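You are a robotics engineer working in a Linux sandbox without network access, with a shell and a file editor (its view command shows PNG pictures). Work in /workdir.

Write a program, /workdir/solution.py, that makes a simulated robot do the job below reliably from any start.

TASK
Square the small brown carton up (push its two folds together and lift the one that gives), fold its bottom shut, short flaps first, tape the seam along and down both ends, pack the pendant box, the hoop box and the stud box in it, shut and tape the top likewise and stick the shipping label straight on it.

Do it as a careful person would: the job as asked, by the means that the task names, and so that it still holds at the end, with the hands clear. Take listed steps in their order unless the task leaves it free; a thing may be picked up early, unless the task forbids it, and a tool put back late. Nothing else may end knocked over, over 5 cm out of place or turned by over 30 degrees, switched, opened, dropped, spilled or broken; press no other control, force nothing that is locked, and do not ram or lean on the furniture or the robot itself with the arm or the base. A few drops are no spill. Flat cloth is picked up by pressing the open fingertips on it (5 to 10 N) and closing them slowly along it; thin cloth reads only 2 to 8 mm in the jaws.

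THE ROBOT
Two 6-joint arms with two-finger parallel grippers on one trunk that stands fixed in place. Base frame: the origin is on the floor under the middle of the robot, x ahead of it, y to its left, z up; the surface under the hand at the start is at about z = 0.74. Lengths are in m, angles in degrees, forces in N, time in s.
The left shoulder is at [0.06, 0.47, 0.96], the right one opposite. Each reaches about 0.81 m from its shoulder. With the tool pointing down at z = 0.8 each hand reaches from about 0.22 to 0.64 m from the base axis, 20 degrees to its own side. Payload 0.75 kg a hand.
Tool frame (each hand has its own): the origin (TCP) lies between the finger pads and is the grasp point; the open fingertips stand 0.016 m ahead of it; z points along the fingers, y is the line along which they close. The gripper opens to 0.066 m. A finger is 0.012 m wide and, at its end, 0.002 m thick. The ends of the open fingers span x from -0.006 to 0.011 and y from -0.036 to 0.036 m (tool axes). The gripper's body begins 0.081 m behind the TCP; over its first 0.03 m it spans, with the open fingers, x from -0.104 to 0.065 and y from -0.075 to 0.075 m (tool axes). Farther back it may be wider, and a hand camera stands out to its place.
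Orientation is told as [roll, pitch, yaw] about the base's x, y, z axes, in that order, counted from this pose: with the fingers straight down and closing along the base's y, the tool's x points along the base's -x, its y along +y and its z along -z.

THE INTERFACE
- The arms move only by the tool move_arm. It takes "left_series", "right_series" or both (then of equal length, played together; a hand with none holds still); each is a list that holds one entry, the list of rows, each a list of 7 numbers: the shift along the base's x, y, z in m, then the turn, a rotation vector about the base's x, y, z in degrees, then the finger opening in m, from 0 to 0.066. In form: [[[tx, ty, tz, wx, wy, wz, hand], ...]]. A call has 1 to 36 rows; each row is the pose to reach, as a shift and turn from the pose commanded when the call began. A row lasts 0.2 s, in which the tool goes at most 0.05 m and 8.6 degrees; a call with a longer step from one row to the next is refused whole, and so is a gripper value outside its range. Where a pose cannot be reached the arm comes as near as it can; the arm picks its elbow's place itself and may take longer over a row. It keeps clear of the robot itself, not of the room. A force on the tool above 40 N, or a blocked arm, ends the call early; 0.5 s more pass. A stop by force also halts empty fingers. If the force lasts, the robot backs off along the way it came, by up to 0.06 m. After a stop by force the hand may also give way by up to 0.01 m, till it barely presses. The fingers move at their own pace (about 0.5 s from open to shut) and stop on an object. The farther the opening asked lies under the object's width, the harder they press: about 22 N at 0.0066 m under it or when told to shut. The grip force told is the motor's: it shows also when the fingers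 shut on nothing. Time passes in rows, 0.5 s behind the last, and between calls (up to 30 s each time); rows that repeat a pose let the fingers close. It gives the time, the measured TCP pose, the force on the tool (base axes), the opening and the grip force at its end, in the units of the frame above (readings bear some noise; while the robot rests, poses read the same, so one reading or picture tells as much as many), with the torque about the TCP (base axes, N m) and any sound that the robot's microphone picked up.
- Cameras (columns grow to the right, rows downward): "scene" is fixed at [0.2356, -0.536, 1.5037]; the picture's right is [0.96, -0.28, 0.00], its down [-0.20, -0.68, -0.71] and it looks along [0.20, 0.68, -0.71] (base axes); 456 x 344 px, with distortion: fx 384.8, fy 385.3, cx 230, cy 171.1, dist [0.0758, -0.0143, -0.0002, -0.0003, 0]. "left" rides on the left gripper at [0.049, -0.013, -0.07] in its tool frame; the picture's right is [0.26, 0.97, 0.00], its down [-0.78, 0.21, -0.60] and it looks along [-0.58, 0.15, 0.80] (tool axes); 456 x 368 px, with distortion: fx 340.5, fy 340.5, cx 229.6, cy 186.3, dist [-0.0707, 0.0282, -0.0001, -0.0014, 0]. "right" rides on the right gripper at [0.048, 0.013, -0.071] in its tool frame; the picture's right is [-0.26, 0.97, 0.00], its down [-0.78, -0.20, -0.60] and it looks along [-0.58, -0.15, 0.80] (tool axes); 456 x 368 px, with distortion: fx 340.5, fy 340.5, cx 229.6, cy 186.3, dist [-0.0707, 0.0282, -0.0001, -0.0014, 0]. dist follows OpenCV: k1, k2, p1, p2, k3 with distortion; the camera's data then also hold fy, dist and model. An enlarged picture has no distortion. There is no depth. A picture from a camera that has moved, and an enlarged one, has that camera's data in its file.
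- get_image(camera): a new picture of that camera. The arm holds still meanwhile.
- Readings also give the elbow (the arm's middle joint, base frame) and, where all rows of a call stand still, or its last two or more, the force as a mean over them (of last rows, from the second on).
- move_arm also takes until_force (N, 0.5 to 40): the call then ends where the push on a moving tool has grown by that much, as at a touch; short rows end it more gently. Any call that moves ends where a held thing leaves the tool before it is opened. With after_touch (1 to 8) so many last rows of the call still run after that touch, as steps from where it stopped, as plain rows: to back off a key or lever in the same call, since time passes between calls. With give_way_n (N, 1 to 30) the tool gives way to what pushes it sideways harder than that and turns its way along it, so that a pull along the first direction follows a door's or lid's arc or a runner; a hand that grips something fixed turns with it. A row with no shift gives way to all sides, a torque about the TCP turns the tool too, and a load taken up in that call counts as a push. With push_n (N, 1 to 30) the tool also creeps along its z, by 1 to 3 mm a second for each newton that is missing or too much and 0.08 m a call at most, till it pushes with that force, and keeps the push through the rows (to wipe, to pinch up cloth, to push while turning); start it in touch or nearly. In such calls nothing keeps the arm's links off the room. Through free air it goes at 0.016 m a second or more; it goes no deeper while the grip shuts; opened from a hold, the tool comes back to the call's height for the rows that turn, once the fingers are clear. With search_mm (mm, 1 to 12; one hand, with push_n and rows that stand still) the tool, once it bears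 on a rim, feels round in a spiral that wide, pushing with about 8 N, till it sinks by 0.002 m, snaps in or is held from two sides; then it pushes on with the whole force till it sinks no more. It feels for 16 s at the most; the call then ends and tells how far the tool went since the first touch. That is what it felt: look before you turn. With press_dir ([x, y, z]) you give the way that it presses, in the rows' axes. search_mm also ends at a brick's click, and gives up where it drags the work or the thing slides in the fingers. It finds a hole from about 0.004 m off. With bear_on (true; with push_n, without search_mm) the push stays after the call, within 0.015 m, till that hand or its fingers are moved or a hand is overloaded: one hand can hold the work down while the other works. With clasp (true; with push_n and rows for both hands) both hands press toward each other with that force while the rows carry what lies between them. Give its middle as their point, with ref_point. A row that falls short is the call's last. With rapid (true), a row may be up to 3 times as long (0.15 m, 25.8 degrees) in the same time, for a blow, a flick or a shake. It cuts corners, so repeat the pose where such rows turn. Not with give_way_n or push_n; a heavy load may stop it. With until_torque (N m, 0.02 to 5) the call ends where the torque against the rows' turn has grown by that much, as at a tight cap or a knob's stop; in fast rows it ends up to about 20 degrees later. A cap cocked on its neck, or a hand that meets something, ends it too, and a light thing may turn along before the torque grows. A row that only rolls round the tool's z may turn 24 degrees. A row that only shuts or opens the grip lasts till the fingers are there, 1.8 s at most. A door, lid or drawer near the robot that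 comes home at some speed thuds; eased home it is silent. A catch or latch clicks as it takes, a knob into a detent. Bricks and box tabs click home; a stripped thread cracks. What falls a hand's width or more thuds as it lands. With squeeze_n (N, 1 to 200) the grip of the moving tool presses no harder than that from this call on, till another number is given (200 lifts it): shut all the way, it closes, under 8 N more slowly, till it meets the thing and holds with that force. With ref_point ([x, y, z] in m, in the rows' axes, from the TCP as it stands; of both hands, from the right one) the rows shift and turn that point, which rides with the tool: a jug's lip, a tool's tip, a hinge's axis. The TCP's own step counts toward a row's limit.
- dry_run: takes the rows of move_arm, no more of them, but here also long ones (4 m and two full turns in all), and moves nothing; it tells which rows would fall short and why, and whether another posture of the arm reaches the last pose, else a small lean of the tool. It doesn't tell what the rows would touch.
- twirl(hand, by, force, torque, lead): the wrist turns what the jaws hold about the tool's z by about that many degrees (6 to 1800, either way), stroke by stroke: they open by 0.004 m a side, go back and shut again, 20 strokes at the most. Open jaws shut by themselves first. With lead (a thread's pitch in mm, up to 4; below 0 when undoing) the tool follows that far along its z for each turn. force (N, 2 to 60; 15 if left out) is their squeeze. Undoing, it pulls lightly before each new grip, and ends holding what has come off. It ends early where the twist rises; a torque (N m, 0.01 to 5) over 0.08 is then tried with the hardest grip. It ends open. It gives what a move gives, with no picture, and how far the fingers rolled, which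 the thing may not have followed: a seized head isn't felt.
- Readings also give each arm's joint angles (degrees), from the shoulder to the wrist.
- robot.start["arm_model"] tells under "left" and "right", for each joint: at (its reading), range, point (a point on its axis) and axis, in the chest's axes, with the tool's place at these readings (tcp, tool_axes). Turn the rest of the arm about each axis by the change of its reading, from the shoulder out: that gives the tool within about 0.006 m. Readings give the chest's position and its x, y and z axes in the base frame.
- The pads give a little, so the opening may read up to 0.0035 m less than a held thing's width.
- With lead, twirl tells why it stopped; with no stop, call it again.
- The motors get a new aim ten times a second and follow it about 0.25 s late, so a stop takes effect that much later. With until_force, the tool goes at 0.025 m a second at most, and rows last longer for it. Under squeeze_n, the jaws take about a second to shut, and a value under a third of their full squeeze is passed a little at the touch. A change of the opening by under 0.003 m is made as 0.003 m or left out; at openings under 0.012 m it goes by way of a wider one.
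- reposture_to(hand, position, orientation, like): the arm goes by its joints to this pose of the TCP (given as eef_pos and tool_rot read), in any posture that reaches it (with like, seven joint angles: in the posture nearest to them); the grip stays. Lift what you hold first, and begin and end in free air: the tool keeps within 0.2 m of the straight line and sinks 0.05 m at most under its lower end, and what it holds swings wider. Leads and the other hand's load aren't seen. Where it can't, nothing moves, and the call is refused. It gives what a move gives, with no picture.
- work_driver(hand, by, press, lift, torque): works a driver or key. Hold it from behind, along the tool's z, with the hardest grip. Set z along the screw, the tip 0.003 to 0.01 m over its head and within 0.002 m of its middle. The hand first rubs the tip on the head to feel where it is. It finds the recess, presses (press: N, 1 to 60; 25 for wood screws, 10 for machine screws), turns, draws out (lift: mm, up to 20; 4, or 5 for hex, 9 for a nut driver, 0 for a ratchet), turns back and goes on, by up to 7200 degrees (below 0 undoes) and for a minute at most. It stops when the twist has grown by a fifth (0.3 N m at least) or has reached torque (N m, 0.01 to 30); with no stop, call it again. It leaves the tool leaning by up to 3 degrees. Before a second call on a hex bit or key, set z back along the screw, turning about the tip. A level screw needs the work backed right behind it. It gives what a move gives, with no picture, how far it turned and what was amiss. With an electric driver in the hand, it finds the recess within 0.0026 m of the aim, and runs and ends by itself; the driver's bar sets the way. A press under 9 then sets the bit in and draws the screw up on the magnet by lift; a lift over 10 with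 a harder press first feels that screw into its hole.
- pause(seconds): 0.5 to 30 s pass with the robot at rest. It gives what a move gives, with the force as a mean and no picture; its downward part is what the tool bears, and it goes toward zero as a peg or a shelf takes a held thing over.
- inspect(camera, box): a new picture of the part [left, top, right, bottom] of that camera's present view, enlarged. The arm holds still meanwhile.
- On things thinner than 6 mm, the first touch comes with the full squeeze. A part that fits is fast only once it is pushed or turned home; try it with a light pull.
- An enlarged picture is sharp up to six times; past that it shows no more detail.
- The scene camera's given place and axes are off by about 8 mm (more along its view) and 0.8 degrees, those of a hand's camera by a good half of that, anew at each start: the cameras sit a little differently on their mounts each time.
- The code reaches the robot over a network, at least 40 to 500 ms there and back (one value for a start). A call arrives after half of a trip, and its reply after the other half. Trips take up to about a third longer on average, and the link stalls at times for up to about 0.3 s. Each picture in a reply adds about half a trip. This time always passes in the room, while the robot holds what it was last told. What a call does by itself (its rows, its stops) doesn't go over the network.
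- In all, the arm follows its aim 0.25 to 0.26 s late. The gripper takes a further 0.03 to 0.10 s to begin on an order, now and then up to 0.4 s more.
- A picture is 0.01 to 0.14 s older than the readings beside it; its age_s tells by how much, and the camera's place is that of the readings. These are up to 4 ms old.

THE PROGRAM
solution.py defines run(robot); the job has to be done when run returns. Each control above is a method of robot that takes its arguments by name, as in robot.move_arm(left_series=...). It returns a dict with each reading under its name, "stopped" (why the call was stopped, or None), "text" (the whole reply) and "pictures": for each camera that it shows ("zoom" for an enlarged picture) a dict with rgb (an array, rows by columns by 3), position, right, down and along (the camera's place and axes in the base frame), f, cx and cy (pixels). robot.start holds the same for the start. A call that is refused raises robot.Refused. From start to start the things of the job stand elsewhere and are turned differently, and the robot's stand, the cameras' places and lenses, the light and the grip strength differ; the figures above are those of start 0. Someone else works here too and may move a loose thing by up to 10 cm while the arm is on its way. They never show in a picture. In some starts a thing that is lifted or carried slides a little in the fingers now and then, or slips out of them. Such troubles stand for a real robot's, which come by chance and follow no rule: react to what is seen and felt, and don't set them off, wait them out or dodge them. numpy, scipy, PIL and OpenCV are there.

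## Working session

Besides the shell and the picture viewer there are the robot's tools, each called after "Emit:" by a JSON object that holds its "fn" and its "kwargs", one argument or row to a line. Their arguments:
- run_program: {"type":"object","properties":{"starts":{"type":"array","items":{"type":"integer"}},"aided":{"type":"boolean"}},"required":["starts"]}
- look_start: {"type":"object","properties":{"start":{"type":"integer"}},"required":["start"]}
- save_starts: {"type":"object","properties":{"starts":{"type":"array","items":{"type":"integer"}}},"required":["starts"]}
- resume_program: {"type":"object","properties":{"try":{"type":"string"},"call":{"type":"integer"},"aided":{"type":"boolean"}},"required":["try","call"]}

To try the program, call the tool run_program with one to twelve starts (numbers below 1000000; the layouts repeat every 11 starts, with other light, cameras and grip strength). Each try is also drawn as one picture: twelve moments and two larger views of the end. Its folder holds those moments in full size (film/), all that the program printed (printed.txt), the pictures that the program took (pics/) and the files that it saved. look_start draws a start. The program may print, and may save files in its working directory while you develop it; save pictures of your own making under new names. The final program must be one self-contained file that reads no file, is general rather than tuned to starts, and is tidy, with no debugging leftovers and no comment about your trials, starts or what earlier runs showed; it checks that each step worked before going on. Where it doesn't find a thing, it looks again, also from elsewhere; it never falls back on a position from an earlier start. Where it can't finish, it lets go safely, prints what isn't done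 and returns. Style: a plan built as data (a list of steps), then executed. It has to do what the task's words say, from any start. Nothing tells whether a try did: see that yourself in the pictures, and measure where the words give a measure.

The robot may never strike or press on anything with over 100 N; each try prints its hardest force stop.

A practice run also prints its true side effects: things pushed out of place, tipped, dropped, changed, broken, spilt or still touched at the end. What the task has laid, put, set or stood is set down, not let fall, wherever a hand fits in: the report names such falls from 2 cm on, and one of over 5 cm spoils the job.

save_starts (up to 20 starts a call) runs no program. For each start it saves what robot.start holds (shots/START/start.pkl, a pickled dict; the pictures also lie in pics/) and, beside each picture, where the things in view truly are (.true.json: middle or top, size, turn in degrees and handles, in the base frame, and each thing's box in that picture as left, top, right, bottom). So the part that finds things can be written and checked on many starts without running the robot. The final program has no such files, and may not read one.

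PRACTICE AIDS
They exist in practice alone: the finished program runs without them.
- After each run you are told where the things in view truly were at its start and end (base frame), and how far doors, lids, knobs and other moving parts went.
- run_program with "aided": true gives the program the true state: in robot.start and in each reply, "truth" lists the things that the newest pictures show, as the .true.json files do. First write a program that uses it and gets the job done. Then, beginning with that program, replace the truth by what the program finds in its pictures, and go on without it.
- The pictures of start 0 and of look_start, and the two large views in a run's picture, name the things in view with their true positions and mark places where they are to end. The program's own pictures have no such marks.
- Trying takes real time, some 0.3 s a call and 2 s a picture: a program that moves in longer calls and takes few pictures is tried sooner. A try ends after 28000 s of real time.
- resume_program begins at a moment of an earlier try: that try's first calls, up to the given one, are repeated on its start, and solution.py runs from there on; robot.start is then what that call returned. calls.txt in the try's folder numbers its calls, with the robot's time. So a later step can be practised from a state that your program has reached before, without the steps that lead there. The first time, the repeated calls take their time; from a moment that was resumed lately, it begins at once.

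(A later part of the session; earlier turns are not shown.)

```bash
cd /workdir && cat src/h_close.py src/i_tape.py src/y_plan.py
```

```text
# ---------------------------------------------------------------- folding the flaps

# A level finger bears on a short flap's edge and takes it in: inward and up from the hinge, and the hand's lean.
SHORT_FOLD = [(-0.02, 0.11, 88), (0.015, 0.1, 88), (0.015, 0.082, 88), (0.055, 0.069, 88), (0.072, 0.055, 88),
              (0.078, 0.038, 82), (0.07, 0.018, 74), (0.055, 0.002, 66), (0.05, -0.002, 60)]


def flank(point, course, lean, opening, back=0.0):
    """The pose that lays the fingers' lower side on a point, so far back from their tips."""
    axes = tilt(course, lean, 180)
    return by_tip(point + (0.006 + 0.123 * back) * axes[:, 0] + back * axes[:, 2], axes, opening)


class Folding(Bench):
    def on_carton(self, u, n, z):
        """A point given along, across and above the middle of the carton's rim."""
        return self.carton.centre + self.carton.axes @ [u, n, z]

    def watch(self, *folds):
        """Looks how the carton has shifted under the hands, which stay where they are.
        The folds are told as they should be, followed by two bounds where they are to be read."""
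        carton, views = self.carton, self.glance(self.carton)
        carton.values = np.r_[carton.values[:4], [np.ravel(fold)[0] for fold in folds]]
        carton.update(views, far=False)
        for k, fold in enumerate(folds):
            if np.ndim(fold):
                carton.read_fold(views, k, *fold[1:])
        self.note(carton)

    def at_short_flap(self, hand, inward, up, lean):
        course = self.carton.values[2] + 90 - 90 * hand.sign
        return flank(self.on_carton(hand.sign * (inward - HALF_LONG - CARD / 2), 0, up), course, lean, 0.04)

    def fold_short_flaps(self):
        """Presses both short flaps down at once, so that their pushes cancel."""
        bot = self.bot
        for hand in self.hands:
            bot.travel(hand, [self.at_short_flap(hand, *stop) for stop in SHORT_FOLD], ['carton', 'label'])
        self.find(self.carton, ())
        paths = {hand: [self.at_short_flap(hand, *stop) for stop in SHORT_FOLD] for hand in self.hands}
        bot.play({hand: path[:2] for hand, path in paths.items()}, free=True, step=0.012)
        bot.play({hand: path[2:] for hand, path in paths.items()}, step=0.006, swing=3)
        bot.settle({hand: hand.p for hand in self.hands})

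    def hold_short_flaps(self):
        """The left hand takes over both short flaps from above, which frees the right one."""
        bot, left, right = self.bot, self.left, self.right

        def holding(fold, up=0.0, across=0.048):
            n = self.carton.axes[:, 1]
            return by_tip(self.on_carton(0.067 * (sin(fold) - 1), across, 0.067 * cos(fold) + up + 0.002), frame(0.2 * n - UP, -n), OPEN)

        bot.go(left, self.at_short_flap(left, 0.045, 0.025, 66), self.at_short_flap(left, 0.03, 0.05, 70), step=0.012)
        bot.fly(left, self.at_short_flap(left, 0, 0.11, 70))
        self.watch(45, 90, 0, 0)
        path = [holding(50, 0.06, 0.03), holding(50, 0.012), *map(holding, (50, 60, 75, 95))]
        bot.travel(left, path, ['carton'])
        bot.fly(left, path[1])
        bot.go(left, *path[2:], step=0.005)
        bot.go(right, self.at_short_flap(right, 0.04, 0.02, 66), self.at_short_flap(right, 0, 0.05, 70), step=0.012)
        bot.fly(right, self.at_short_flap(right, -0.05, 0.09, 75))
        self.watch(92, 92, 0, 0)

    def fold_long_flaps(self):
        """Folds the near long flap over the short ones, then the far one. Let go, they keep the short ones down."""
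        bot, left, right, hinge = self.bot, self.left, self.right, HALF_WIDE + CARD / 2

        def near(fold, lean, up=0.0, back=0.0):
            edge = self.on_carton(0.05, FLAP * sin(fold) - hinge - back, CARD + FLAP * cos(fold) + up)
            return flank(edge, self.carton.values[2] + 120, lean, 0, 0.018)

        def far(fold, off=0.007, up=0.0):
            n, radius = self.carton.axes[:, 1], np.interp(fold, [0, 40], [0.06, 0.055])
            tip = self.on_carton(-0.045, hinge, CARD + up) + arc(90 - fold, -n, radius) + arc(180 - fold, -n, off)
            return by_tip(tip, frame(0.55 * n - UP, -n), OPEN)

        path = [near(0, 88, 0.03, 0.04), near(0, 88, 0.02, 0.01), near(0, 88, 0.003, 0.01), near(22, 88, -0.004),
                near(42, 88, -0.005), near(58, 82, -0.003), near(75, 73), near(92, 64), near(92, 64)]
        bot.travel(right, path, ['carton'])
        bot.fly(right, path[1])
        bot.go(right, *path[2:5], step=0.008)
        self.watch(92, 92, (30, 0, 50), 0)
        if self.carton.folds[2] < 15:
            raise Failed('the near long flap is stuck')
        bot.fly(left, (left.p + 0.105 * UP - 0.02 * self.carton.axes[:, 1],))
        bot.track(right, path[5:], step=0.008, swing=3)
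        self.watch(92, 92, 88, 0)
        bot.fly(left, far(0, 0.04, 0.03))
        bot.fly(left, far(0, 0.04))
        bot.track(left, [far(0, 0.025), far(20, 0.012), far(40), far(60, 0.005), far(78, 0.003)], 0.008, step=0.008)
        bot.go(left, far(70), far(50), far(35), far(35, 0.01, 0.05), step=0.015)
        bot.go(right, near(70, 73), near(50, 80), near(35, 85), near(35, 85, 0.02), step=0.015)
        bot.fly(right, near(35, 85, 0.04, 0.08))
        self.park()
        self.watch(88, 88, (50, 20, 70), (36, 10, 70))


# ---------------------------------------------------------------- taping

PINCH = HANDLE + [0.01, 0, -0.013]      # where the fingertips hold the gun
NOSE = np.array([0.12, -0.06, -0.027])  # the corner on which it pivots as it is lifted
HANG = 50                               # it turns in the fingers till its handle rests on the gripper, at this lean
GUN_GRIPS = list(itertools.product((12, 6, 18), (0, 6, -6, 12, -12)))     # the hand's lean and swing
GRIP_STIFFNESS = 0.14                   # N m for each degree that the gun bends in the fingers
RADIUS = 0.0125                         # of the roller
WALL = HALF_LONG + CARD + RADIUS
GUN_BALLS = np.array([(0, 0, 0, .06), (.06, -.04, 0, .032), (.105, -.057, -.014, .019), (.105, -.057, .014, .019),
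                      *[(x, -.027, 0, .018) for x in (-.08, -.11, -.14, -.172)]])


class Taping(Folding):
    def gun_route(self, values, lean, swing):
        """From above the handle, to the grip, and up with the gun."""
        flat, axes = spin(values[2] + swing), tilt(values[2] + swing, lean, 180)
        nose = at_height(values, GUN_LEVEL) + spin(values[2]) @ PINCH + flat @ (NOSE - PINCH)
        arch = [by_tip(nose + flat @ pitch(rise) @ (PINCH - NOSE), axes) for rise in np.linspace(0, HANG - lean, 4)]
        return [(arch[0][0] + 0.06 * UP, axes, 0.05), *arch, (arch[-1][0] + 0.03 * UP, axes)]

    def holds_gun(self):
        return 0.015 < self.left.width < 0.03

    def take_gun(self):
        bot, left = self.bot, self.left
        _, poses = self.approach(self.gun, lambda _, *grip: self.gun_route(self.gun.values, *grip),
                                 [(left, *grip) for grip in GUN_GRIPS], ['table'])
        bot.fly(left, (poses[1][0] + 0.03 * UP,), step=0.015)
        bot.settle({left: left.p})
        bot.go(left, poses[1], step=0.008)
        bot.grip(left, 0, squeeze_n=12)
        bot.go(left, *poses[2:], step=0.012)
        bot.grip(left, 0, squeeze_n=200)
        if not self.holds_gun():
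            raise Failed('the tape gun is not in the hand')
        del bot.blocks['tape gun']
        self.gun_taken = poses, left.q
        self.hold_gun(PINCH - TIP * tilt(0, HANG, 180)[:, 2], tilt(0, HANG, 180))

    def hold_gun(self, place, axes):
        """Notes the pose of the tool in the axes of the gun."""
        self.gun_grip, self.left.load = (place, axes), np.c_[(GUN_BALLS[:, :3] - place) @ axes, GUN_BALLS[:, 3]]

    def held_gun(self):
        """The hub and the axes of the gun in the hand."""
        axes = self.left.rot @ self.gun_grip[1].T
        return self.left.pos - axes @ self.gun_grip[0], axes

    def sight_gun(self):
        """Looks how the gun sits in the fingers."""
        left, (hub, axes) = self.left, self.held_gun()

        def pose(values):
            turned = axes @ turn(values[3:])
            return hub + axes @ (PINCH + values[:3]) - turned @ PINCH, turned

        def shape(values):
            return placed(GUN, *pose(values))

        views = [view for view in (self.eyes.zoom(hub, 0.16), self.eyes.look(left)) if view]
        fits = [fit(views, shape, [slide, 0, 0, 0, swing, 0], [0.006, 0.002, 0.005, 3, 5, 4])
                for slide, swing in ((0, 0), (0.012, 0), (-0.012, 0), (0, 7), (0, -7))]
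        hub, axes = pose(max(fits, key=lambda values: agreement(views, shape(values))))
        self.hold_gun((left.pos - hub) @ axes, axes.T @ left.rot)

    def at_roller(self, u, z, lean, inward=0.0, down=0.0):
        """The pose that has the roller so far along the seam and above the top, the handle leaning ahead,
        and the roller pushing toward the left and down with those forces."""
        along = self.carton.axes[:, 0]
        axes = frame(-self.carton.axes[:, 1], sin(lean) * along - cos(lean) * UP)
        roller, force = self.on_carton(u, 0, z + 1.5 * CARD), -inward * along - down * UP
        bend = np.cross(axes @ (ROLLER - PINCH), force) @ axes[:, 2] / GRIP_STIFFNESS
        axes = axes @ spin(bend)
        return self.left.pressing((roller + axes @ (self.gun_grip[0] - ROLLER), axes @ self.gun_grip[1]), force, roller)

    def raise_gun(self):
        """Brings the gun upright to the carton's right end."""
        self.bot.travel(self.left, [self.at_roller(0.14, 0, 10), self.at_roller(0.135, -0.04, 8)], ['carton'])
        self.sight_gun()

    def shut_flaps(self):
        """A finger lies across both long flaps and holds them shut."""
        bot, right = self.bot, self.right

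        def route(hand, swing):
            return [flank(self.on_carton(0, n, z), self.carton.values[2] + 90 + swing, lean, 0) for n, z, lean in
                    ((0.02, 0.11, 80), (0.045, 0.065, 80), (0.035, 0.035, 75), (0.022, 0.012, 68), (0.018, 0.006, 66))]

        _, poses = self.approach(self.carton, route, [(right, swing) for swing in range(0, 41, 5)], free=())
        bot.go(right, *poses[1:-1], right.pressing(poses[-1], -14 * UP, self.on_carton(0, 0.018, 0.006)), step=0.008, swing=3)
        self.watch(90, 90, (90, 60, 90), (90, 60, 90))

    def roll(self, *stops):
        self.bot.go(self.left, *[self.at_roller(*stop) for stop in stops], step=0.007, swing=2.5)

    def start_tape(self):
        """Sticks the tape's end on the right wall and rolls up over the edge."""
        self.bot.fly(self.left, self.at_roller(0.135, -0.04, 8), step=0.01)
        self.bot.fly(self.left, self.at_roller(0.128, -0.04, 8))
        self.roll((WALL, -0.04, 8, 4))
        self.roll((WALL, -0.004, 8, 4))
        self.roll((0.112, 0.012, 9, 2), (0.1, 0.018, 10))
        self.roll((0.096, RADIUS, 12, 0, 10))
        self.roll((0.085, RADIUS, 14, 0, 10))

    def run_tape(self):
        """Rolls along the seam, while the right hand changes over to hold the carton against the push at the far end."""
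        bot, right, (u, n, _) = self.bot, self.right, self.carton.axes.T
        bot.go(right, (right.pos + 0.012 * UP, right.rot), (right.pos + 0.03 * UP - 0.08 * n,), step=0.012)
        self.roll((-0.06, RADIUS, 24, 0, 10))
        path = [by_tip(self.on_carton(along, 0, z), tilt(heading(-u), 55, 180), OPEN) for along, z in ((0.15, 0), (0.125, -0.03), (0.104, -0.03))]
        bot.travel(right, path, ['carton', 'label'])
        bot.fly(right, path[1], step=0.012)
        bot.go(right, path[2], step=0.005)
        self.roll((-0.085, RADIUS, 40, 0, 6), (-0.1, RADIUS, 58, 0, 4))
        self.roll((-0.112, 0.007, 61, -1.5, 2.5), (-WALL, -0.004, 63, -3))
        self.roll((-WALL, -0.045, 63, -4))
        self.roll((-WALL, -0.045, 52, -4))
        self.roll((-WALL, -0.045, 38, -4))
        bot.fly(self.left, self.at_roller(-0.15, -0.04, 42), self.at_roller(-0.19, 0.03, 42), step=0.012)
        bot.fly(right, path[0])
        self.park(right)

    def lay_gun(self):
        """Lays the gun down where it was, nose first."""
        bot, left, ((above, *arch), posture) = self.bot, self.left, self.gun_taken
        bot.move_joints(left, posture)
        left.load = NOTHING
        bot.go(left, *arch[-2::-1], step=0.008)
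        bot.grip(left, 0.05)
        bot.fly(left, above, step=0.015)
        self.park(left)
        self.find(self.gun)


# ---------------------------------------------------------------- the plan

class Job(Boxes, Erecting, Taping):
    pass


PLAN = [
    ('find the things', 'survey'),
    ('set the boxes aside', 'clear_boxes'),
    ('slide the flat carton into reach', 'slide_blank'),
    ('lift the fold that gives', 'lift_fold'),
    ('square the carton up', 'overbend'),
    ('stand the carton bottom up', 'stand_up'),
    ('fold the short flaps', 'fold_short_flaps'),
    ('fold the short flaps', 'hold_short_flaps'),
    ('fold the long flaps', 'fold_long_flaps'),
    ('take the tape gun', 'take_gun'),
    ('take the tape gun', 'raise_gun'),
    ('shut the flaps', 'shut_flaps'),
    ('tape', 'start_tape'),
    ('tape', 'run_tape'),
    ('lay the tape gun down', 'lay_gun'),
]
```

```bash
cd /workdir && cat dev/aid.py dev/fake.py dev/fakes.py dev/x.py solution.py; cat dev/show.sh dev/last.sh; cat dev/x065.py dev/x068.py
```

```text
"""practice aids: truth, marks, logs"""
import pickle, sys, glob, os, time, traceback
import numpy as np
np.set_printoptions(precision=3,suppress=True,linewidth=190)
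for f in sorted(glob.glob('/workdir/src/[a-y]_*.py')): exec(compile(open(f).read(),f,'exec'))
class Dev: n=0; truth={}; gauge=(0,np.zeros(3)); data=[]; job=None; use_truth=(); finds=0; keep=True; verbose=(); show=()
def to_kin(t):
    t=dict(t); M=spin(Dev.gauge[0])
    for k in ('centre','top','pivot','handles'):
        if k in t: t[k]=np.array(t[k])@M.T+Dev.gauge[1]
    if 'axis' in t: t['axis']=M@t['axis']
    if 'yaw' in t: t['yaw']+=Dev.gauge[0]
    return t
def T_(name): return to_kin(Dev.truth[name])
_call=Bot.call
def call(s,name,**a):
    r=_call(s,name,**a); Dev.n+=1
    for t in r.get('truth') or []: Dev.truth[t['name'].replace('small brown ','')]=dict(t,n=Dev.n)
    for l in r['text'].split('\n'):
        if l and 'left_eef_pos' in r and not l.startswith(('left_','right_','time_s','chest','left joints allow','right joints allow','stopped: None','stops so far','taken')) and 'rip' not in l.split(): print('   #',Dev.n,l[:130])
    return r
Bot.call=call
Hand.__repr__=lambda s:f"{s.side[0]} {s.pos} lag {np.round(s.lag*1000).astype(int)} F {np.round(s.force).astype(int)} w {s.width:.4f}"
def carton_from(truth):
    E={k[7:]:v for k,v in truth.items() if k.startswith('carton ') and 'pivot' in v}
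    phi=[(180-v['now'] if k=='back wall' else v['now']) for k,v in E.items() if 'wall' in k]
    phi=phi[0] if phi else 90.
    c,s=cos(phi),sin(phi); a=np.array([0.1,0,0]); b=0.075*np.array([c,0,s]); v=np.array([0,1.,0]); n=np.array([s,0,-c])
    M={'right wall':(a-b,-v),'back wall':(a+b,-v),'left wall':(b-a,-v)}
    for nm,sg in (('bottom',-1),('top',1)):
        M[f'front {nm} flap']=(-b+sg*0.0457*v-[0,0,0.0015],sg*a/0.1); M[f'back {nm} flap']=(b+sg*0.0457*v+[0,0,0.002],-sg*a/0.1)
        M[f'left {nm} flap']=(-a+sg*0.0418*v-0.002*n,-sg*b/0.075); M[f'right {nm} flap']=(a+sg*0.0418*v+0.002*n,sg*b/0.075)
    P=np.array([M[k][0] for k in E]); Q=np.array([E[k]['pivot'] for k in E])
    R=Rotation.align_vectors(np.vstack([Q-Q.mean(0),[0.03*np.array(E[k]['axis']) for k in E]]),np.vstack([P-P.mean(0),[0.03*M[k][1] for k in E]]))[0].as_matrix()
    return Q.mean(0)-R@P.mean(0),R,phi,{k:v['now'] for k,v in E.items() if 'flap' in k}
def true_carton():
    n=max(v['n'] for k,v in Dev.truth.items() if k.startswith('carton') and 'pivot' in v)
    return carton_from({k:to_kin(v) for k,v in Dev.truth.items() if v['n']>=n-2})
def true_values(th):
    if isinstance(th,Box): t=T_(th.name); return np.r_[t['centre'][:2],th.values[2]+wrap(t['yaw']-th.values[2],180)]
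    if isinstance(th,Label): t=T_('shipping label'); return np.r_[t['centre'][:2],t['yaw']+90]
    if isinstance(th,Gun): t=T_('red tape gun'); return np.r_[(t['centre']+spin(t['yaw'])@[.0335,.01,0])[:2],t['yaw']]
    o,R,phi,fl=true_carton()
    if isinstance(th,Blank): return np.r_[(o-R@(0.075*np.array([cos(phi),0,sin(phi)])))[:2],heading(R[:,0]),phi]
    end='top' if R[2,1]>0 else 'bottom'; su=np.sign(R[:,0]@th.axes[:,0]); sn=np.sign(R[:,2]@np.cross(UP,su*R[:,0]))
    names=['left','right'][::int(su)]+['front','back'][::int(sn)]
    return np.r_[o[:2],heading(su*R[:,0]),phi if su*sn>0 else 180-phi,[fl.get(f'{k} {end} flap',np.nan) for k in names]]
def C(tag='',look=True):
    """prints the true state of the carton"""
    if 'FAKE' in globals(): return
    if look: Dev.job.bot.call('get_image',camera='scene')
    try: o,R,phi,fl=true_carton()
    except Exception: return print('  ',tag,'no truth')
    tip=np.degrees(np.arccos(abs(R[2]).max())); print(f" {tag} c",o,f'yaw {heading(R[:,0]):.0f}'+f' tip {tip:.0f}'*int(tip>1.5)+f' phi {phi:.0f}',' '.join(f"{k[0]}{k.split()[1][0].replace('b','B')}:{v:.0f}" for k,v in sorted(fl.items()) if abs(v)>2.5))
def Z(point,radius):
    if 'FAKE' not in globals(): Dev.job.eyes.zoom(np.array(point),radius)
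def flat(v): return {k:(x.side if k=='hand' and x else x) for k,x in v.__dict__.items() if k not in('tones','slopes','hues')}
def watch(cls):
    inner=cls.update
    def update(th,views,*a,**k):
        before=dict(th.__dict__); t=time.process_time(); ok=inner(th,views,*a,**k)
        try: tv=true_values(th)
        except Exception: tv=None
        Dev.finds+=1
        if Dev.keep and len(views)<10: pickle.dump(dict(cls=type(th).__name__,before=before,views=[flat(v) for v in views],true=tv,found=th.values),open(f'find_{Dev.finds:03d}.pkl','wb'))
        if len(views)<10:
            e='' if tv is None else np.round(np.nan_to_num(np.r_[(th.values-tv)[:2]*1000,wrap((th.values-tv)[2:])])).astype(int).tolist()
            print(f"  f{Dev.finds} {th.name[:6]} {''.join(v.hand.side[0] if v.hand else 's' for v in views)} q{th.quality:.2f}{'' if ok else ' NOT FOUND'}",th.values[:2],np.round(th.values[2:]).astype(int).tolist(),'err',e,f'{time.process_time()-t:.0f}s')
        if type(th).__name__ in Dev.use_truth and tv is not None: th.values=np.where(np.isnan(tv),th.values,tv); return True
        return ok
    cls.update=update
if 'FAKE' not in globals():
    watch(Thing); _rf=Carton.read_fold
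    def rf(th,v,k,*a):
        _rf(th,v,k,*a)
        try: print(f'  fold {k}: {th.folds[k]:.0f} true {true_values(th)[4+k]:.0f}')
        except Exception: print(f'  fold {k}: {th.folds[k]:.0f}')
    Carton.read_fold=rf
_play=Bot.play
def play_(s,tracks,*a,**o):
    ok=_play(s,tracks,*a,**o)
    for h in tracks:
        qs=h.postures(*h.command)
        if ok and qs and 'push_n' not in o: Dev.data.append((h.side,min(qs,key=lambda q:abs(q-h.q_read).max()),h.q_read,h.force,h.reading('ft_torque'),h.way,len(h.load)))
    st=[f for f in traceback.extract_stack() if '/src/' in f.filename]; names={f.name for f in st}
    if names&set(Dev.verbose) and not names&{'touch','feel','settle','travel'} and 'FAKE' not in globals():
        f=[f for f in st if '/a_' not in f.filename][-1]; C(f'{Dev.n} {f.name[:6]}:{f.lineno} '+' '.join(map(repr,tracks))+' |')
    return ok
Bot.play=play_
_hop=Bot.hop; _mj=Bot.move_joints
def mj(s,h,goal):
    n=Dev.n; t=time.process_time(); q=h.q; _mj(s,h,goal)
    if time.process_time()-t>0.3 and 'plan' in Dev.show: print('   plan',[f.name for f in traceback.extract_stack() if '/src/' in f.filename][:2],h.side,q.round(),goal.round(),Dev.n-n,'hops %.1fs'%(time.process_time()-t))
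Bot.move_joints=mj
def after(cls,name):
    inner=getattr(cls,name)
    def f(s,h,*a,**k):
        n=Dev.n; r=inner(s,h,*a,**k)
        if {f.name for f in traceback.extract_stack()}&set(Dev.verbose): C(f'{Dev.n} {name}({Dev.n-n}) {h} |')
        return r
    setattr(cls,name,f)
after(Bot,'touch'); after(Job,'feel'); after(Bot,'settle')
_pl=View.place
def pl(v,e):
    if not any(v is w for w in Dev.views): Dev.views=Dev.views[-3:]+[v]
    return _pl(v,e)
View.place=pl; Dev.views=[]
def draw(views,solids,name):
    out=[]
    for v in views:
        im=cv2.resize(v.rgb,None,fx=1.5,fy=1.5,interpolation=cv2.INTER_CUBIC)
        for p in v.project(Edges(solids,v.eye,0.003).points(corners_of(solids))): cv2.circle(im,tuple(((p+.5)*1.5-.5).clip(-999,9999).round().astype(int)),1,(0,255,255),-1)
        out.append(cv2.copyMakeBorder(im,0,560-im.shape[0],0,0,0))
    cv2.imwrite(f'{name}_{Dev.n}.png',np.hstack(out)[...,::-1]); pickle.dump([flat(v) for v in views],open(f'{name}_{Dev.n}.pkl','wb'))
def G_(tag=''):
    """prints where the roller truly is"""
    if 'FAKE' in globals(): return
    J=Dev.job; hub,A=J.held_gun(); t=T_('red tape gun'); c=t['centre']; h=t['handles'][0]
    def res(x):
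        R=turn(x)@A
        return np.r_[(c+R@[-0.0934,-0.017,0]-h)/0.0005,(np.degrees(np.arccos(R[2,2]))-t['tilt'])/0.4,wrap(heading(R[:,0])-t['yaw'])*np.hypot(R[0,0],R[1,0])/0.5,x/4]
    x=least_squares(res,np.zeros(3),loss='soft_l1').x; G=turn(x)@A; r=c+G@(ROLLER+[.0335,.01,0]); K=J.carton
    print('  ',tag,'roller',np.round(1000*(r-K.centre-0.006*UP)@K.axes).astype(int),'err',np.round(1000*(hub+A@ROLLER-r)@K.axes).astype(int),(-x@K.axes).round().astype(int),'th %.0f'%atan(G[:,0]@K.axes[:,0],-G[2,0]),'age',Dev.n-t['n'])
if hasattr(Job,'sight_gun'):
    _sg=Job.sight_gun
    def sg(s):
        if 'FAKE' in globals(): return
        Dev.views=[]; _sg(s); draw(Dev.views,placed(GUN,*s.held_gun()),'gun'); G_('sight grip %s tau %.0f'%(s.gun_grip[0],atan(s.gun_grip[1][0,2],-s.gun_grip[1][2,2])))
    _tg=Job.take_gun
    def tg(s):
        _tg(s)
        if 'FAKE' not in globals(): s.eyes.look(s.left); G_('taken, grip %.0f'%s.left.reading('grip_force'))
    Job.take_gun=tg; Job.sight_gun=sg; _roll=Job.roll
    def roll(s,*a):
        _roll(s,*a)
        if 'roll' in Dev.show and 'FAKE' not in globals(): Z(s.on_carton(a[-1][0]*.8,0,0),0.13); s.eyes.look(s.left); G_(f'{Dev.n} {np.round(a[-1],3)} F {s.left.force.round()}'); C()
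    Job.roll=roll
KEYS=('command','way','sag','w','p','R','q','offset','load')
def freeze(x):
    if isinstance(x,(Thing,Block)): return ('obj',type(x).__name__,dict(x.__dict__))
    if isinstance(x,Hand): return ('hand',x.side)
    if isinstance(x,dict): return {k:freeze(v) for k,v in x.items()}
    return x
def thaw(x,job):
    if isinstance(x,tuple) and x and isinstance(x[0],str) and x[0]=='obj': o=object.__new__(globals()[x[1]]); o.__dict__.update(x[2]); return o
    if isinstance(x,tuple) and x and isinstance(x[0],str) and x[0]=='hand': return getattr(job,x[1])
    if isinstance(x,dict): return {k:thaw(v,job) for k,v in x.items()}
    return x
def key(last): return '%.2f_%.4f_%.4f'%(last['time_s'],last['left_eef_pos'][0],last['right_eef_pos'][1])
def mark(job,k):
    pickle.dump(Dev.data,open('data.pkl','wb')); B=job.bot; B.call('pause',seconds=0.5); print(f'== {k} {PLAN[k][1:]} done: call {Dev.n} t {B.last["time_s"]:.0f}')
    pickle.dump(dict(k=k,dev={a:getattr(Dev,a) for a in('n','truth','gauge','finds')},errors=job.eyes.errors,blocks=freeze(B.blocks),job=freeze({a:v for a,v in job.__dict__.items() if a not in('bot','eyes','hands','left','right')}),**{h.side:{a:getattr(h,a) for a in KEYS} for h in B.hands}),open(f'mark_{k:02d}_{key(B.last)}.pkl','wb'))
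def restore(job,f):
    d=pickle.load(open(f,'rb')); d['dev']['n']+=Dev.n
    for a,v in d['dev'].items(): setattr(Dev,a,v)
    job.__dict__.update(thaw(d['job'],job)); job.bot.blocks=thaw(d['blocks'],job); job.eyes.errors=d['errors']; job.eyes.whole.place(d['errors'])
    for h in job.hands:
        h.__dict__.update(d[h.side])
        if not len(h.load): h.load=NOTHING
    for n,b in job.boxes.items(): b.hue=BOX_HUES[n]
    return d['k']+1
def set_gauge(job):
    th=[*job.boxes.values(),job.label,job.gun,job.blank]; P=np.array([true_values(t) for t in th[:5]]); Q=np.array([t.values[:2] for t in th[:5]]); P=P[:,:2]
    a,b=P-P.mean(0),Q-Q.mean(0); ang=atan((a[:,0]*b[:,1]-a[:,1]*b[:,0]).sum(),(a*b).sum()); Dev.gauge=ang,np.r_[Q.mean(0)-spin(ang)[:2,:2]@P.mean(0),0]
    print('gauge %.1f'%ang,Dev.gauge[1],*[f'| {t.name[:4]} q{t.quality:.2f} {1000*norm((t.values-true_values(t))[:2]):.0f}mm {wrap((t.values-true_values(t))[2]):.0f}d' for t in th])
def run(robot):
    job=Dev.job=Job(robot); first=0
    if robot.start['time_s']>0 and 'FAKE' not in globals():
        me=np.array([float(x) for x in key(robot.start).split('_')]); F=sorted(glob.glob('/workdir/runs/*/mark_[0-9]*.pkl'))[::-1]
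        D=[abs((np.array([float(x) for x in f[:-4].split('_')[-3:]])-me)*[1,300,300]).sum() for f in F]
        print('resumed',F[int(np.argmin(D))][14:36],'%.2f'%min(D)); first=restore(job,F[int(np.argmin(D))])
    for k in range(first,min(len(PLAN),UNTIL+1)):
        try: getattr(job,PLAN[k][1])(*PLAN[k][2:])
        except Exception as e:
            print('STOP',PLAN[k][1:],repr(e),*[f'{os.path.basename(f.filename)}:{f.lineno}' for f in traceback.extract_tb(e.__traceback__)[1:]]); C(); return
        if k==0:
            if Dev.truth: set_gauge(job)
            print('edge %.3f'%job.edge,'tip',job.label.tip[:2],'leaflet %.2f display %.2f'%(job.bot.blocks['leaflet'].centre[0]-.25,job.bot.blocks['display'].centre[0]-.2))
        mark(job,k)
UNTIL=99
"""runs the plan against an ideal robot and a world that does as expected, to catch slips and reach errors: fake.py starts... [-u until]"""
import sys,pickle,os,json,glob,copy
FAKE=True
exec(open('/workdir/dev/aid.py').read())
os.makedirs('/tmp/fk',exist_ok=True); os.chdir('/tmp/fk')
EDGES=[.245,.2,.29,.23,.2,.18,.265,.2,.2,.225,.2]
GUNS={0:(.48,.52),1:(.40,.50),2:(.46,.48),3:(.52,.53),4:(.40,.60),5:(.35,.49),6:(.44,.5),7:(.42,.5),8:(.41,.58),9:(.42,.57),10:(.35,.5)}
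class Fake:
    class Refused(Exception): pass
    def __init__(s,k):
        s.start=pickle.load(open(f'/workdir/shots/{k}/start.pkl','rb')); s.B=Bot(s); s.S=dict(s.start); s.rows=0; s.calls=0; s.pics=0; s.T={}; s.k=k; s.low={}
        for f in sorted(glob.glob(f'/workdir/shots/{k}/pics/*.true.json')+glob.glob(f'/workdir/dev/truth{k}.json')):
            for t in json.load(open(f))['things']: s.T[t['name'].replace('small brown ','')]=t
        s.q={h.side:h.q_read for h in s.B.hands}; s.w={'left':.066,'right':.066}
        s.cmd={h.side:h.fk(s.q[h.side]) for h in s.B.hands}; s.start=s.reply()
    def reply(s,**k):
        r=dict(s.S,stopped=None,text='',**k)
        for h in s.B.hands:
            p,A=h.fk(s.q[h.side]); r[h.side+'_eef_pos']=list(p); r[h.side+'_tool_rot']=list(Rotation.from_matrix(A@DOWN).as_euler('xyz',True))
            r[h.side+'_joint angles']=list(np.insert(s.q[h.side],2,0)); r[h.side+'_gripper_width']=s.w[h.side]
        return r
    def check(s):
        J=Dev.job; f=[x for x in traceback.extract_stack() if '/src/' in x.filename and '/a_' not in x.filename]; where=f'{f[-1].name}:{f[-1].lineno}' if f else ''
        O=[h.balls(s.q[h.side]) for h in J.hands]
        for h,(o,r) in zip(J.hands,O):
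            for n,b in J.bot.blocks.items():
                if n in('things','back','carton'): continue
                d=(b.distance(o[0])-r)[4:].min()
                if d<0.004: k=(where,h.side[0],n); s.low[k]=min(s.low.get(k,1),d)
        D=norm(O[0][0][0][:,None]-O[1][0][0])-O[0][1][:,None]-O[1][1]; d=D.min()
        if d<0.005: k=(where,'arms %d-%d'%np.unravel_index(D.argmin(),D.shape)); s.low[k]=min(s.low.get(k,1),d)
    def move_arm(s,**a):
        s.calls+=1; H=[h for h in s.B.hands if h.side+'_series' in a]; n=len(a[H[0].side+'_series'][0]); assert n<=36; c0=dict(s.cmd)
        for i in range(n):
            for h in H:
                r=a[h.side+'_series'][0][i]; p0,A0=c0[h.side]; pose=p0+r[:3],turn(r[3:6])@A0; qs=h.postures(*pose)
                if qs:
                    q=min(qs,key=lambda q:abs(q-s.q[h.side]).max())
                    if abs(q-s.q[h.side]).max()>30: print('   ! jump',h.side,s.q[h.side].round(),q.round())
                    s.q[h.side]=q
                else: print('   ! no ik',h.side,pose[0])
                s.cmd[h.side]=pose; s.w[h.side]=max(r[6],0.022*(len(h.load)>0))
            s.check()
        s.rows+=n; return s.reply()
    def reposture_to(s,hand,position,orientation,like):
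        s.calls+=1; h=s.B.hands[hand=='right']
        for q in np.linspace(s.q[hand],np.delete(like,2),5)[1:]: s.q[hand]=q; s.check()
        s.cmd[hand]=h.fk(s.q[hand]); return s.reply()
    def pause(s,seconds): return s.reply()
    def get_image(s,camera): s.pics+=1; return {'text':'','pictures':{camera:s.S['pictures'][camera]}}
    def inspect(s,camera,box): r=s.get_image(camera); r['pictures']={'zoom':r['pictures'][camera]}; return r
def update(th,views,near=True,far=True):
    th.quality=1; T=F.T
    if near: return True
    if isinstance(th,Box): th.values=np.r_[T[th.name]['centre'][:2],T[th.name]['yaw']]
    if isinstance(th,Label): t=T['shipping label']; th.values=np.r_[t['centre'][:2],t['yaw']+90]
    if isinstance(th,Gun): t=T.get('red tape gun') or dict(centre=(*GUNS[F.k],0),yaw=10); th.values=np.r_[(t['centre']+spin(t['yaw'])@[.0335,.01,0])[:2],t['yaw']]
    if isinstance(th,Blank): t=T['carton inside']; th.values=np.r_[(t['top']+0.04*toward(t['yaw']+90))[:2],t['yaw'],2]
    return True
Thing.update=update; Eyes.calibrate=lambda s,v:None; likeness=lambda *a:0; table_edge=lambda w:EDGES[F.k]; bare_up_to=lambda w,n,*a:{0.5:0.62,0.4:max(.44,EDGES[F.k]+.24)}[n]
Bot.touch=lambda s,h,d,x:s.shift(h,0.012*d); Job.feel=lambda s,h,d,z:s.bot.shift(h,0.03*d); Job.holds_box=lambda s,h:True
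exec(open('/workdir/dev/fakes.py').read())
def mark(job,k):
    if F.low: print('  ',PLAN[k][1],{' '.join(a):round(1000*v) for a,v in F.low.items()})
    F.low={}
exec(open('/workdir/dev/x.py').read())
for k in sys.argv[1:]:
    t=time.time(); print('--',k,end=' '); F=Fake(int(k)); run(F); print('   calls',F.calls,'rows',F.rows,'pics',F.pics,'%.0fs'%(time.time()-t))
Carton.read_fold=lambda *a:None
Job.holds_gun=lambda s:True
_h=Job.hold_short_flaps
def h_(s): _h(s); s.carton.values=s.carton.values+np.r_[-.005,float(os.environ.get('DY',-.04)),2,0,0,0,0,0]
Job.hold_short_flaps=h_
Dev.verbose=('shut_flaps',); Dev.show=('roll',)
import sys; sys.path.insert(0,'/workdir/dev')
exec(open('/workdir/dev/aid.py').read())
exec(open('/workdir/dev/x.py').read())
#!/bin/bash
# show.sh cols scale [grep pattern] [max]
D=$(ls -d /workdir/runs/* | tail -1); python3 /workdir/dev/mont.py $1 $2 $(ls $D/pics/*.png | grep -v /000_ | grep -E "${3:-.}" | ${4:-head -20})
#!/bin/bash
D=$(ls -d /workdir/runs/* | tail -1); cut -c1-${2:-190} $D/printed.txt | tail -${1:-60}
exec(open('/workdir/dev/x0.py').read())
def run(robot):
    B=Bot(robot); L,R=B.hands; restore(B,'061_start7','upright')
    B.travel(L,[(P3(0.36,0.38,1.0),DOWN)]); B.fly(R,(R.p+[0,-0.03,0.12],))
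    def boxes():
        pic(B); pic(B,'right'); print('   ',[(k,np.round([(t['centre']-K.c)@K.u,(t['centre']-K.c)@K.n,t['centre'][2]],3).tolist(),round(t['yaw']),t['tilt']) for k,t in B.truth.items() if k in('stud box','pendant box')])
    K=Rim(B,0.83)
    for name,sg in (('stud box',1),('pendant box',-1)):
        B.travel(R,[(P3(0.3,-0.5,0.92),DOWN,OPEN)]); pic(B,'right'); t=B.truth[name]; p=at_height(t['centre'],0.772); A=tilt(wrap(t['yaw'],180),0)
        B.fly(R,(p+0.03*UP,A)); B.go(R,(p,),step=0.006); B.grip(R,0); p=P3(0.31,-0.4,0.772); B.fly(R,(R.p+0.015*UP,),(p+0.015*UP,),(None,tilt(90,0))); B.go(R,(p,),step=0.006); B.grip(R,OPEN); B.fly(R,(p+0.1*UP,))
        pic(B,'right'); t=B.truth[name] if 'FAKE' not in globals() else dict(centre=p,yaw=90); y=wrap(t['yaw']-90,180)+90; p=at_height(t['centre'],0.774)+0.008*toward(y); A=tilt(y,22)
        B.fly(R,(p+0.03*UP,A)); B.fly(R,(p+0.02*UP,A),step=0.005); B.go(R,(p,),step=0.006); settle(B,{R:p}); B.grip(R,0); print(R)
        K.look(); A=tilt(heading(K.n),22); at=lambda u,z,w=None:(at_height(K.c+u*sg*K.u+0.028*K.n,z),A,w)
        B.fly(R,(p+0.195*UP,)); B.fly(R,at(0.013,0.97)); B.fly(R,at(0.013,0.92),step=0.015); B.fly(R,at(0.013,0.9),step=0.01);  B.fly(R,at(0.013,0.88),step=0.01); print(R,R.q)
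        for z in (0.80,0.79,0.785): B.go(R,at(0.013,z),step=0.008); print(z,R); true_carton(B)
        boxes(); B.grip(R,OPEN); B.go(R,at(0.013,0.815),step=0.008); boxes(); B.fly(R,at(-0.015,0.815),step=0.008); B.grip(R,0.008); B.go(R,at(-0.017,0.785),at(-0.024,0.785),step=0.005); print(R)
        B.go(R,at(0.0,0.785,OPEN),at(0.011,0.785,OPEN),step=0.002); print(R); B.go(R,at(0,0.82),step=0.008); K.look(); boxes(); B.fly(R,at(0,0.95))
        B.fly(R,(P3(0.3,-0.3,0.95),))
    mark(B,'packed')
exec(open('/workdir/dev/x0.py').read())
def run(robot):
    B=Bot(robot); L,R=B.hands; restore(B,'067_start7','laid')
    K=Rim(B,0.9095)
    def label(look=0):
        zoom(B,K.c-0.038*K.n,0.11) if look else pic(B)
        t=B.truth['shipping label']; e=np.array(t['centre'])-K.c; print('   label u %.4f n %.4f'%(e@K.u,e@K.n),'yaw %.1f'%wrap(t['yaw']-heading(K.n),180),t['tilt'],t.get('foot_top_z'),R)
    def press(u,z,w=0.03): return by_tip(K.c-0.044*K.n+u*K.u+z*UP,tilt(heading(K.u),35,180),w)
    T=[press(-0.03,0.06),press(-0.03,0.015),press(-0.03,-0.015)]
    B.travel(L,T,ignore=['carton']); B.fly(L,T[1]); B.go(L,T[2],step=0.005); print(L)
    B.go(L,press(-0.03,0.01),press(0.003,0.01),step=0.01); B.go(L,press(0.003,-0.018),step=0.005); print(L); label(1)
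    B.grip(R,0.012); label()
    for b in (0.008,0.008,0.014,0.02):
        B.shift(R,b*K.u,step=0.003); label(1)
    B.fly(R,(R.p+0.04*K.u+0.03*UP,)); label(1); true_carton(B)
    B.go(L,press(0.003,0.01),press(0.035,0.01),step=0.01); B.go(L,press(0.035,-0.018),step=0.005); print(L); B.go(L,press(0.035,0.02),step=0.01); B.fly(L,press(-0.1,0.1)); label(1)
    pic(B,'left')
```

```bash
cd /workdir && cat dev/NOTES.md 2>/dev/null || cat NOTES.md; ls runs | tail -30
```

```text
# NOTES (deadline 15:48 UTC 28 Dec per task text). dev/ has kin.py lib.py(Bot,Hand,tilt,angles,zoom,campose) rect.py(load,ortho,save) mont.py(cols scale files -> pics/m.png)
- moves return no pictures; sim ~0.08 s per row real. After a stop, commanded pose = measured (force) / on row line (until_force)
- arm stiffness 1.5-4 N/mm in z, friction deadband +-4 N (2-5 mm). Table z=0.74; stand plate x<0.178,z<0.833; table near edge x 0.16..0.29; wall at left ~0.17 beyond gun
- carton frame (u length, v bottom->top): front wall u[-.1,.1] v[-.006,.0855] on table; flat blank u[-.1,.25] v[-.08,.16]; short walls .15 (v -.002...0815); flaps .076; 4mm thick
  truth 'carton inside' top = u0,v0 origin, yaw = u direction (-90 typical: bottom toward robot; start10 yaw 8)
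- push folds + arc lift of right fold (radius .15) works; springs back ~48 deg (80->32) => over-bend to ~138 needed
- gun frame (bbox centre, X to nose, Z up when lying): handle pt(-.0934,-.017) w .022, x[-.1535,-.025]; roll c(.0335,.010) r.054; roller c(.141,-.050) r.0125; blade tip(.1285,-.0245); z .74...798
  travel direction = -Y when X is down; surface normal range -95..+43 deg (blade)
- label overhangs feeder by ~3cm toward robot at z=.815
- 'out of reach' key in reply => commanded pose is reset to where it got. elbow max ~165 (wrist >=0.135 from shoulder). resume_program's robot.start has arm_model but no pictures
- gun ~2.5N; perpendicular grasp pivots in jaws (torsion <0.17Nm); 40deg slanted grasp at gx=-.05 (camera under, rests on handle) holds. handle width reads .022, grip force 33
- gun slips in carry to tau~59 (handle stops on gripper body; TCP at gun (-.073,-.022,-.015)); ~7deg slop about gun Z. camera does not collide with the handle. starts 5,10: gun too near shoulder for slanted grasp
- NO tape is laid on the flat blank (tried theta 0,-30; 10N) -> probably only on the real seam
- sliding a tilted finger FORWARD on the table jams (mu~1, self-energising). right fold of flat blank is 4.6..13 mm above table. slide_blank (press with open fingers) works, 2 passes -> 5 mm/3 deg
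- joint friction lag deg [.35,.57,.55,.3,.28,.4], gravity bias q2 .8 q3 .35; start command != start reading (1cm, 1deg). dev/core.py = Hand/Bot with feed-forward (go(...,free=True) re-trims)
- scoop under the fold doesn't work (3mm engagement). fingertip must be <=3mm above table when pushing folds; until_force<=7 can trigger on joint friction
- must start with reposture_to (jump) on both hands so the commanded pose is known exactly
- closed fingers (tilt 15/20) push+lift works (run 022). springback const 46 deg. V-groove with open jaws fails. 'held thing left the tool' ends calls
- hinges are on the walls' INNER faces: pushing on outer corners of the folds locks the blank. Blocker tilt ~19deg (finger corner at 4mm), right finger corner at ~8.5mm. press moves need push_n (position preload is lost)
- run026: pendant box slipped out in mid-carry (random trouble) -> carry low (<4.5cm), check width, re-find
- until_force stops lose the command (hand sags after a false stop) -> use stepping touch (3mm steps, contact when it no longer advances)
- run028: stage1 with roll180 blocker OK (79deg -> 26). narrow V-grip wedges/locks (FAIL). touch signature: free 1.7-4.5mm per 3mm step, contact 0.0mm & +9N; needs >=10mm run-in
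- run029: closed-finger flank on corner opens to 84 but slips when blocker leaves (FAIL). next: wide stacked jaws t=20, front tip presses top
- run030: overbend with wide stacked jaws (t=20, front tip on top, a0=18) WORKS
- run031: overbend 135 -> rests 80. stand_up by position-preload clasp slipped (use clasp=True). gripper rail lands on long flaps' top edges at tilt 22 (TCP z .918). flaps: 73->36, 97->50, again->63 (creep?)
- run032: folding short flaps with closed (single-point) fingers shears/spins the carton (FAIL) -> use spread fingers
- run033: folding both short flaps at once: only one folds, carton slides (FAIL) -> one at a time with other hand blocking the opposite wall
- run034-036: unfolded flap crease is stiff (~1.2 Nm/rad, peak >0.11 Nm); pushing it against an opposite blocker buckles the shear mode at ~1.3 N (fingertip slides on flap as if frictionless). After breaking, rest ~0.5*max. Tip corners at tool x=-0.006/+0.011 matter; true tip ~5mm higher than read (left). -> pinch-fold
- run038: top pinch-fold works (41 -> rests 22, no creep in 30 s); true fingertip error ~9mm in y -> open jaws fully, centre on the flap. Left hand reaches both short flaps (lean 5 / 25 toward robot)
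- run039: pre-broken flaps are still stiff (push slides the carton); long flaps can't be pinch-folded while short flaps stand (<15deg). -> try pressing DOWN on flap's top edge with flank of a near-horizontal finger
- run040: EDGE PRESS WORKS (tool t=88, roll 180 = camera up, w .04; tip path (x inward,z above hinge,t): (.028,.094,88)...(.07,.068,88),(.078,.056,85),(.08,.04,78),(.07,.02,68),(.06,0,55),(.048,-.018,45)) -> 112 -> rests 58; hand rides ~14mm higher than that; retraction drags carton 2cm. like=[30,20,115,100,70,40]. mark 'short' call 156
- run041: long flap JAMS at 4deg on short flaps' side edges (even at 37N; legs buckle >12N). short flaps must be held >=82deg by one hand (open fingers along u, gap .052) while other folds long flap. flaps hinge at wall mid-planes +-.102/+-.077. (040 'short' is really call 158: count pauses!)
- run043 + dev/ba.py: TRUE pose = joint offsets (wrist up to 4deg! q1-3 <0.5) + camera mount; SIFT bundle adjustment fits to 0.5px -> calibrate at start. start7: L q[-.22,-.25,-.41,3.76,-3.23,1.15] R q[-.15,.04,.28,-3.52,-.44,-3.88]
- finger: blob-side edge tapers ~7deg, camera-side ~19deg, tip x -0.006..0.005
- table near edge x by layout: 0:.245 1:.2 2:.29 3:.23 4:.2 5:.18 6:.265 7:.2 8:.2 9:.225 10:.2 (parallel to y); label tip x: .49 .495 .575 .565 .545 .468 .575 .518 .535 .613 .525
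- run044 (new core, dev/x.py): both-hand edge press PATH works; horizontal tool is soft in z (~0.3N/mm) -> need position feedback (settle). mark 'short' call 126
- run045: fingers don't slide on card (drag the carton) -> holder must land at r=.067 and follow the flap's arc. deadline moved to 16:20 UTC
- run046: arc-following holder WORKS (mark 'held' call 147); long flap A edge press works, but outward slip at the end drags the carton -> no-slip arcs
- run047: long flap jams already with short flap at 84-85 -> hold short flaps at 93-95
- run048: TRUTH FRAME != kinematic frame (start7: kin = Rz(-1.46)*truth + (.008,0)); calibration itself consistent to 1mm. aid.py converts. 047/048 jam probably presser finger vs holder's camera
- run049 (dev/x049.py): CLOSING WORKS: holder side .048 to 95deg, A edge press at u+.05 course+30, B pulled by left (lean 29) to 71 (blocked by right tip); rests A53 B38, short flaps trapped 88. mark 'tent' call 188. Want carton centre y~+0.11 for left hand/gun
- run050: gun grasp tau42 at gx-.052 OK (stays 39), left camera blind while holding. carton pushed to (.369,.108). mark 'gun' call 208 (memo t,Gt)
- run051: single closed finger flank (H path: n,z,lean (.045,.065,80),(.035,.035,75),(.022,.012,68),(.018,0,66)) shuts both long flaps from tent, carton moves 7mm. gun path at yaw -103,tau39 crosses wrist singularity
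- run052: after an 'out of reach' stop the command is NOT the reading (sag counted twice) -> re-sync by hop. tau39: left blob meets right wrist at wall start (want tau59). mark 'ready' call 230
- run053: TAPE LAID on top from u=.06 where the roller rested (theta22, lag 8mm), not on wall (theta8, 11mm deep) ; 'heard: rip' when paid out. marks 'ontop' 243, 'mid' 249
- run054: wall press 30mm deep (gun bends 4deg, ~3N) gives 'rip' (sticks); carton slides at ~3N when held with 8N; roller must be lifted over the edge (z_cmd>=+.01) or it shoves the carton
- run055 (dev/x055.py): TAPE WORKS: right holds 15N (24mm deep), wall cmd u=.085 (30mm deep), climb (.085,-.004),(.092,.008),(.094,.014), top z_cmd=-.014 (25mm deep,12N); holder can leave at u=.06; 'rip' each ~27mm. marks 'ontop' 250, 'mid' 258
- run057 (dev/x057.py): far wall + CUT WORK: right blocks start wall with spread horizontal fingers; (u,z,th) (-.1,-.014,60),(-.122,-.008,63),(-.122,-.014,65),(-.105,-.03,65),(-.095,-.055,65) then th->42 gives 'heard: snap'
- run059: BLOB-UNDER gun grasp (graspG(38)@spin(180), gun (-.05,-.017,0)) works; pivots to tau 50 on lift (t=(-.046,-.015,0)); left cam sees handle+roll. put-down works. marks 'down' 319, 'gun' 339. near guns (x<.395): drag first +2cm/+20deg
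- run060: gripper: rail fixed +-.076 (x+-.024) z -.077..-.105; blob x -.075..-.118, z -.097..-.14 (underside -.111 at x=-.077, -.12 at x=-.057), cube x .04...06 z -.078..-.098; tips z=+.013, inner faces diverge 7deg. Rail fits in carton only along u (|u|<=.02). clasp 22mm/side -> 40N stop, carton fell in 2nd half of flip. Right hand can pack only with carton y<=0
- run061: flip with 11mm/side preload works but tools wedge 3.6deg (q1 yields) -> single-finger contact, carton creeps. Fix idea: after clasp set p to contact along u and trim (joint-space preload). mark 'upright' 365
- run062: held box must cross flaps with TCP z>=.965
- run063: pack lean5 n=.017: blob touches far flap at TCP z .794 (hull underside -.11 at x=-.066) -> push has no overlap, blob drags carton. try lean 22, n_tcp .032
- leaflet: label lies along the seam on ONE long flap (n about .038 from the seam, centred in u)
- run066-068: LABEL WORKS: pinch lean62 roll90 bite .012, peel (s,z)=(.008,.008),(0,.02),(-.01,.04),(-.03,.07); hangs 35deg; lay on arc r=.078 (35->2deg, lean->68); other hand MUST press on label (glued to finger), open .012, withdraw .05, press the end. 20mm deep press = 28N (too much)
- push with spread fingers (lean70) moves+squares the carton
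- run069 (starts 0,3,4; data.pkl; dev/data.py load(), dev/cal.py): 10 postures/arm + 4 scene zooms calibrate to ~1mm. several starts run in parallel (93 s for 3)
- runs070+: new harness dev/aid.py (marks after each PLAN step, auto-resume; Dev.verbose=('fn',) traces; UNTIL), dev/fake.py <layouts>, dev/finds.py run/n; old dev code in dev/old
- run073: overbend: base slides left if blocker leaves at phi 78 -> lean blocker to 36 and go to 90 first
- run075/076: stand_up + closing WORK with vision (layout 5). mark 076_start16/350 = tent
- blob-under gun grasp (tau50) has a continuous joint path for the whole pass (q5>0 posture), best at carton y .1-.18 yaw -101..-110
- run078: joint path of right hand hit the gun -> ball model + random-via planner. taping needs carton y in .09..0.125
058_start7
059_start7
060_start7
061_start7
062_start7
063_start7
064_start7
065_start7
066_start7
067_start7
068_start7
069_start0
069_start3
069_start4
070_start13
070_start16
070_start21
071_start13
072_start13
072_start16
072_start21
073_start16
074_start16
075_start16
076_start16
077_start16
078_start16
079_start16
080_start16
081_start16
```

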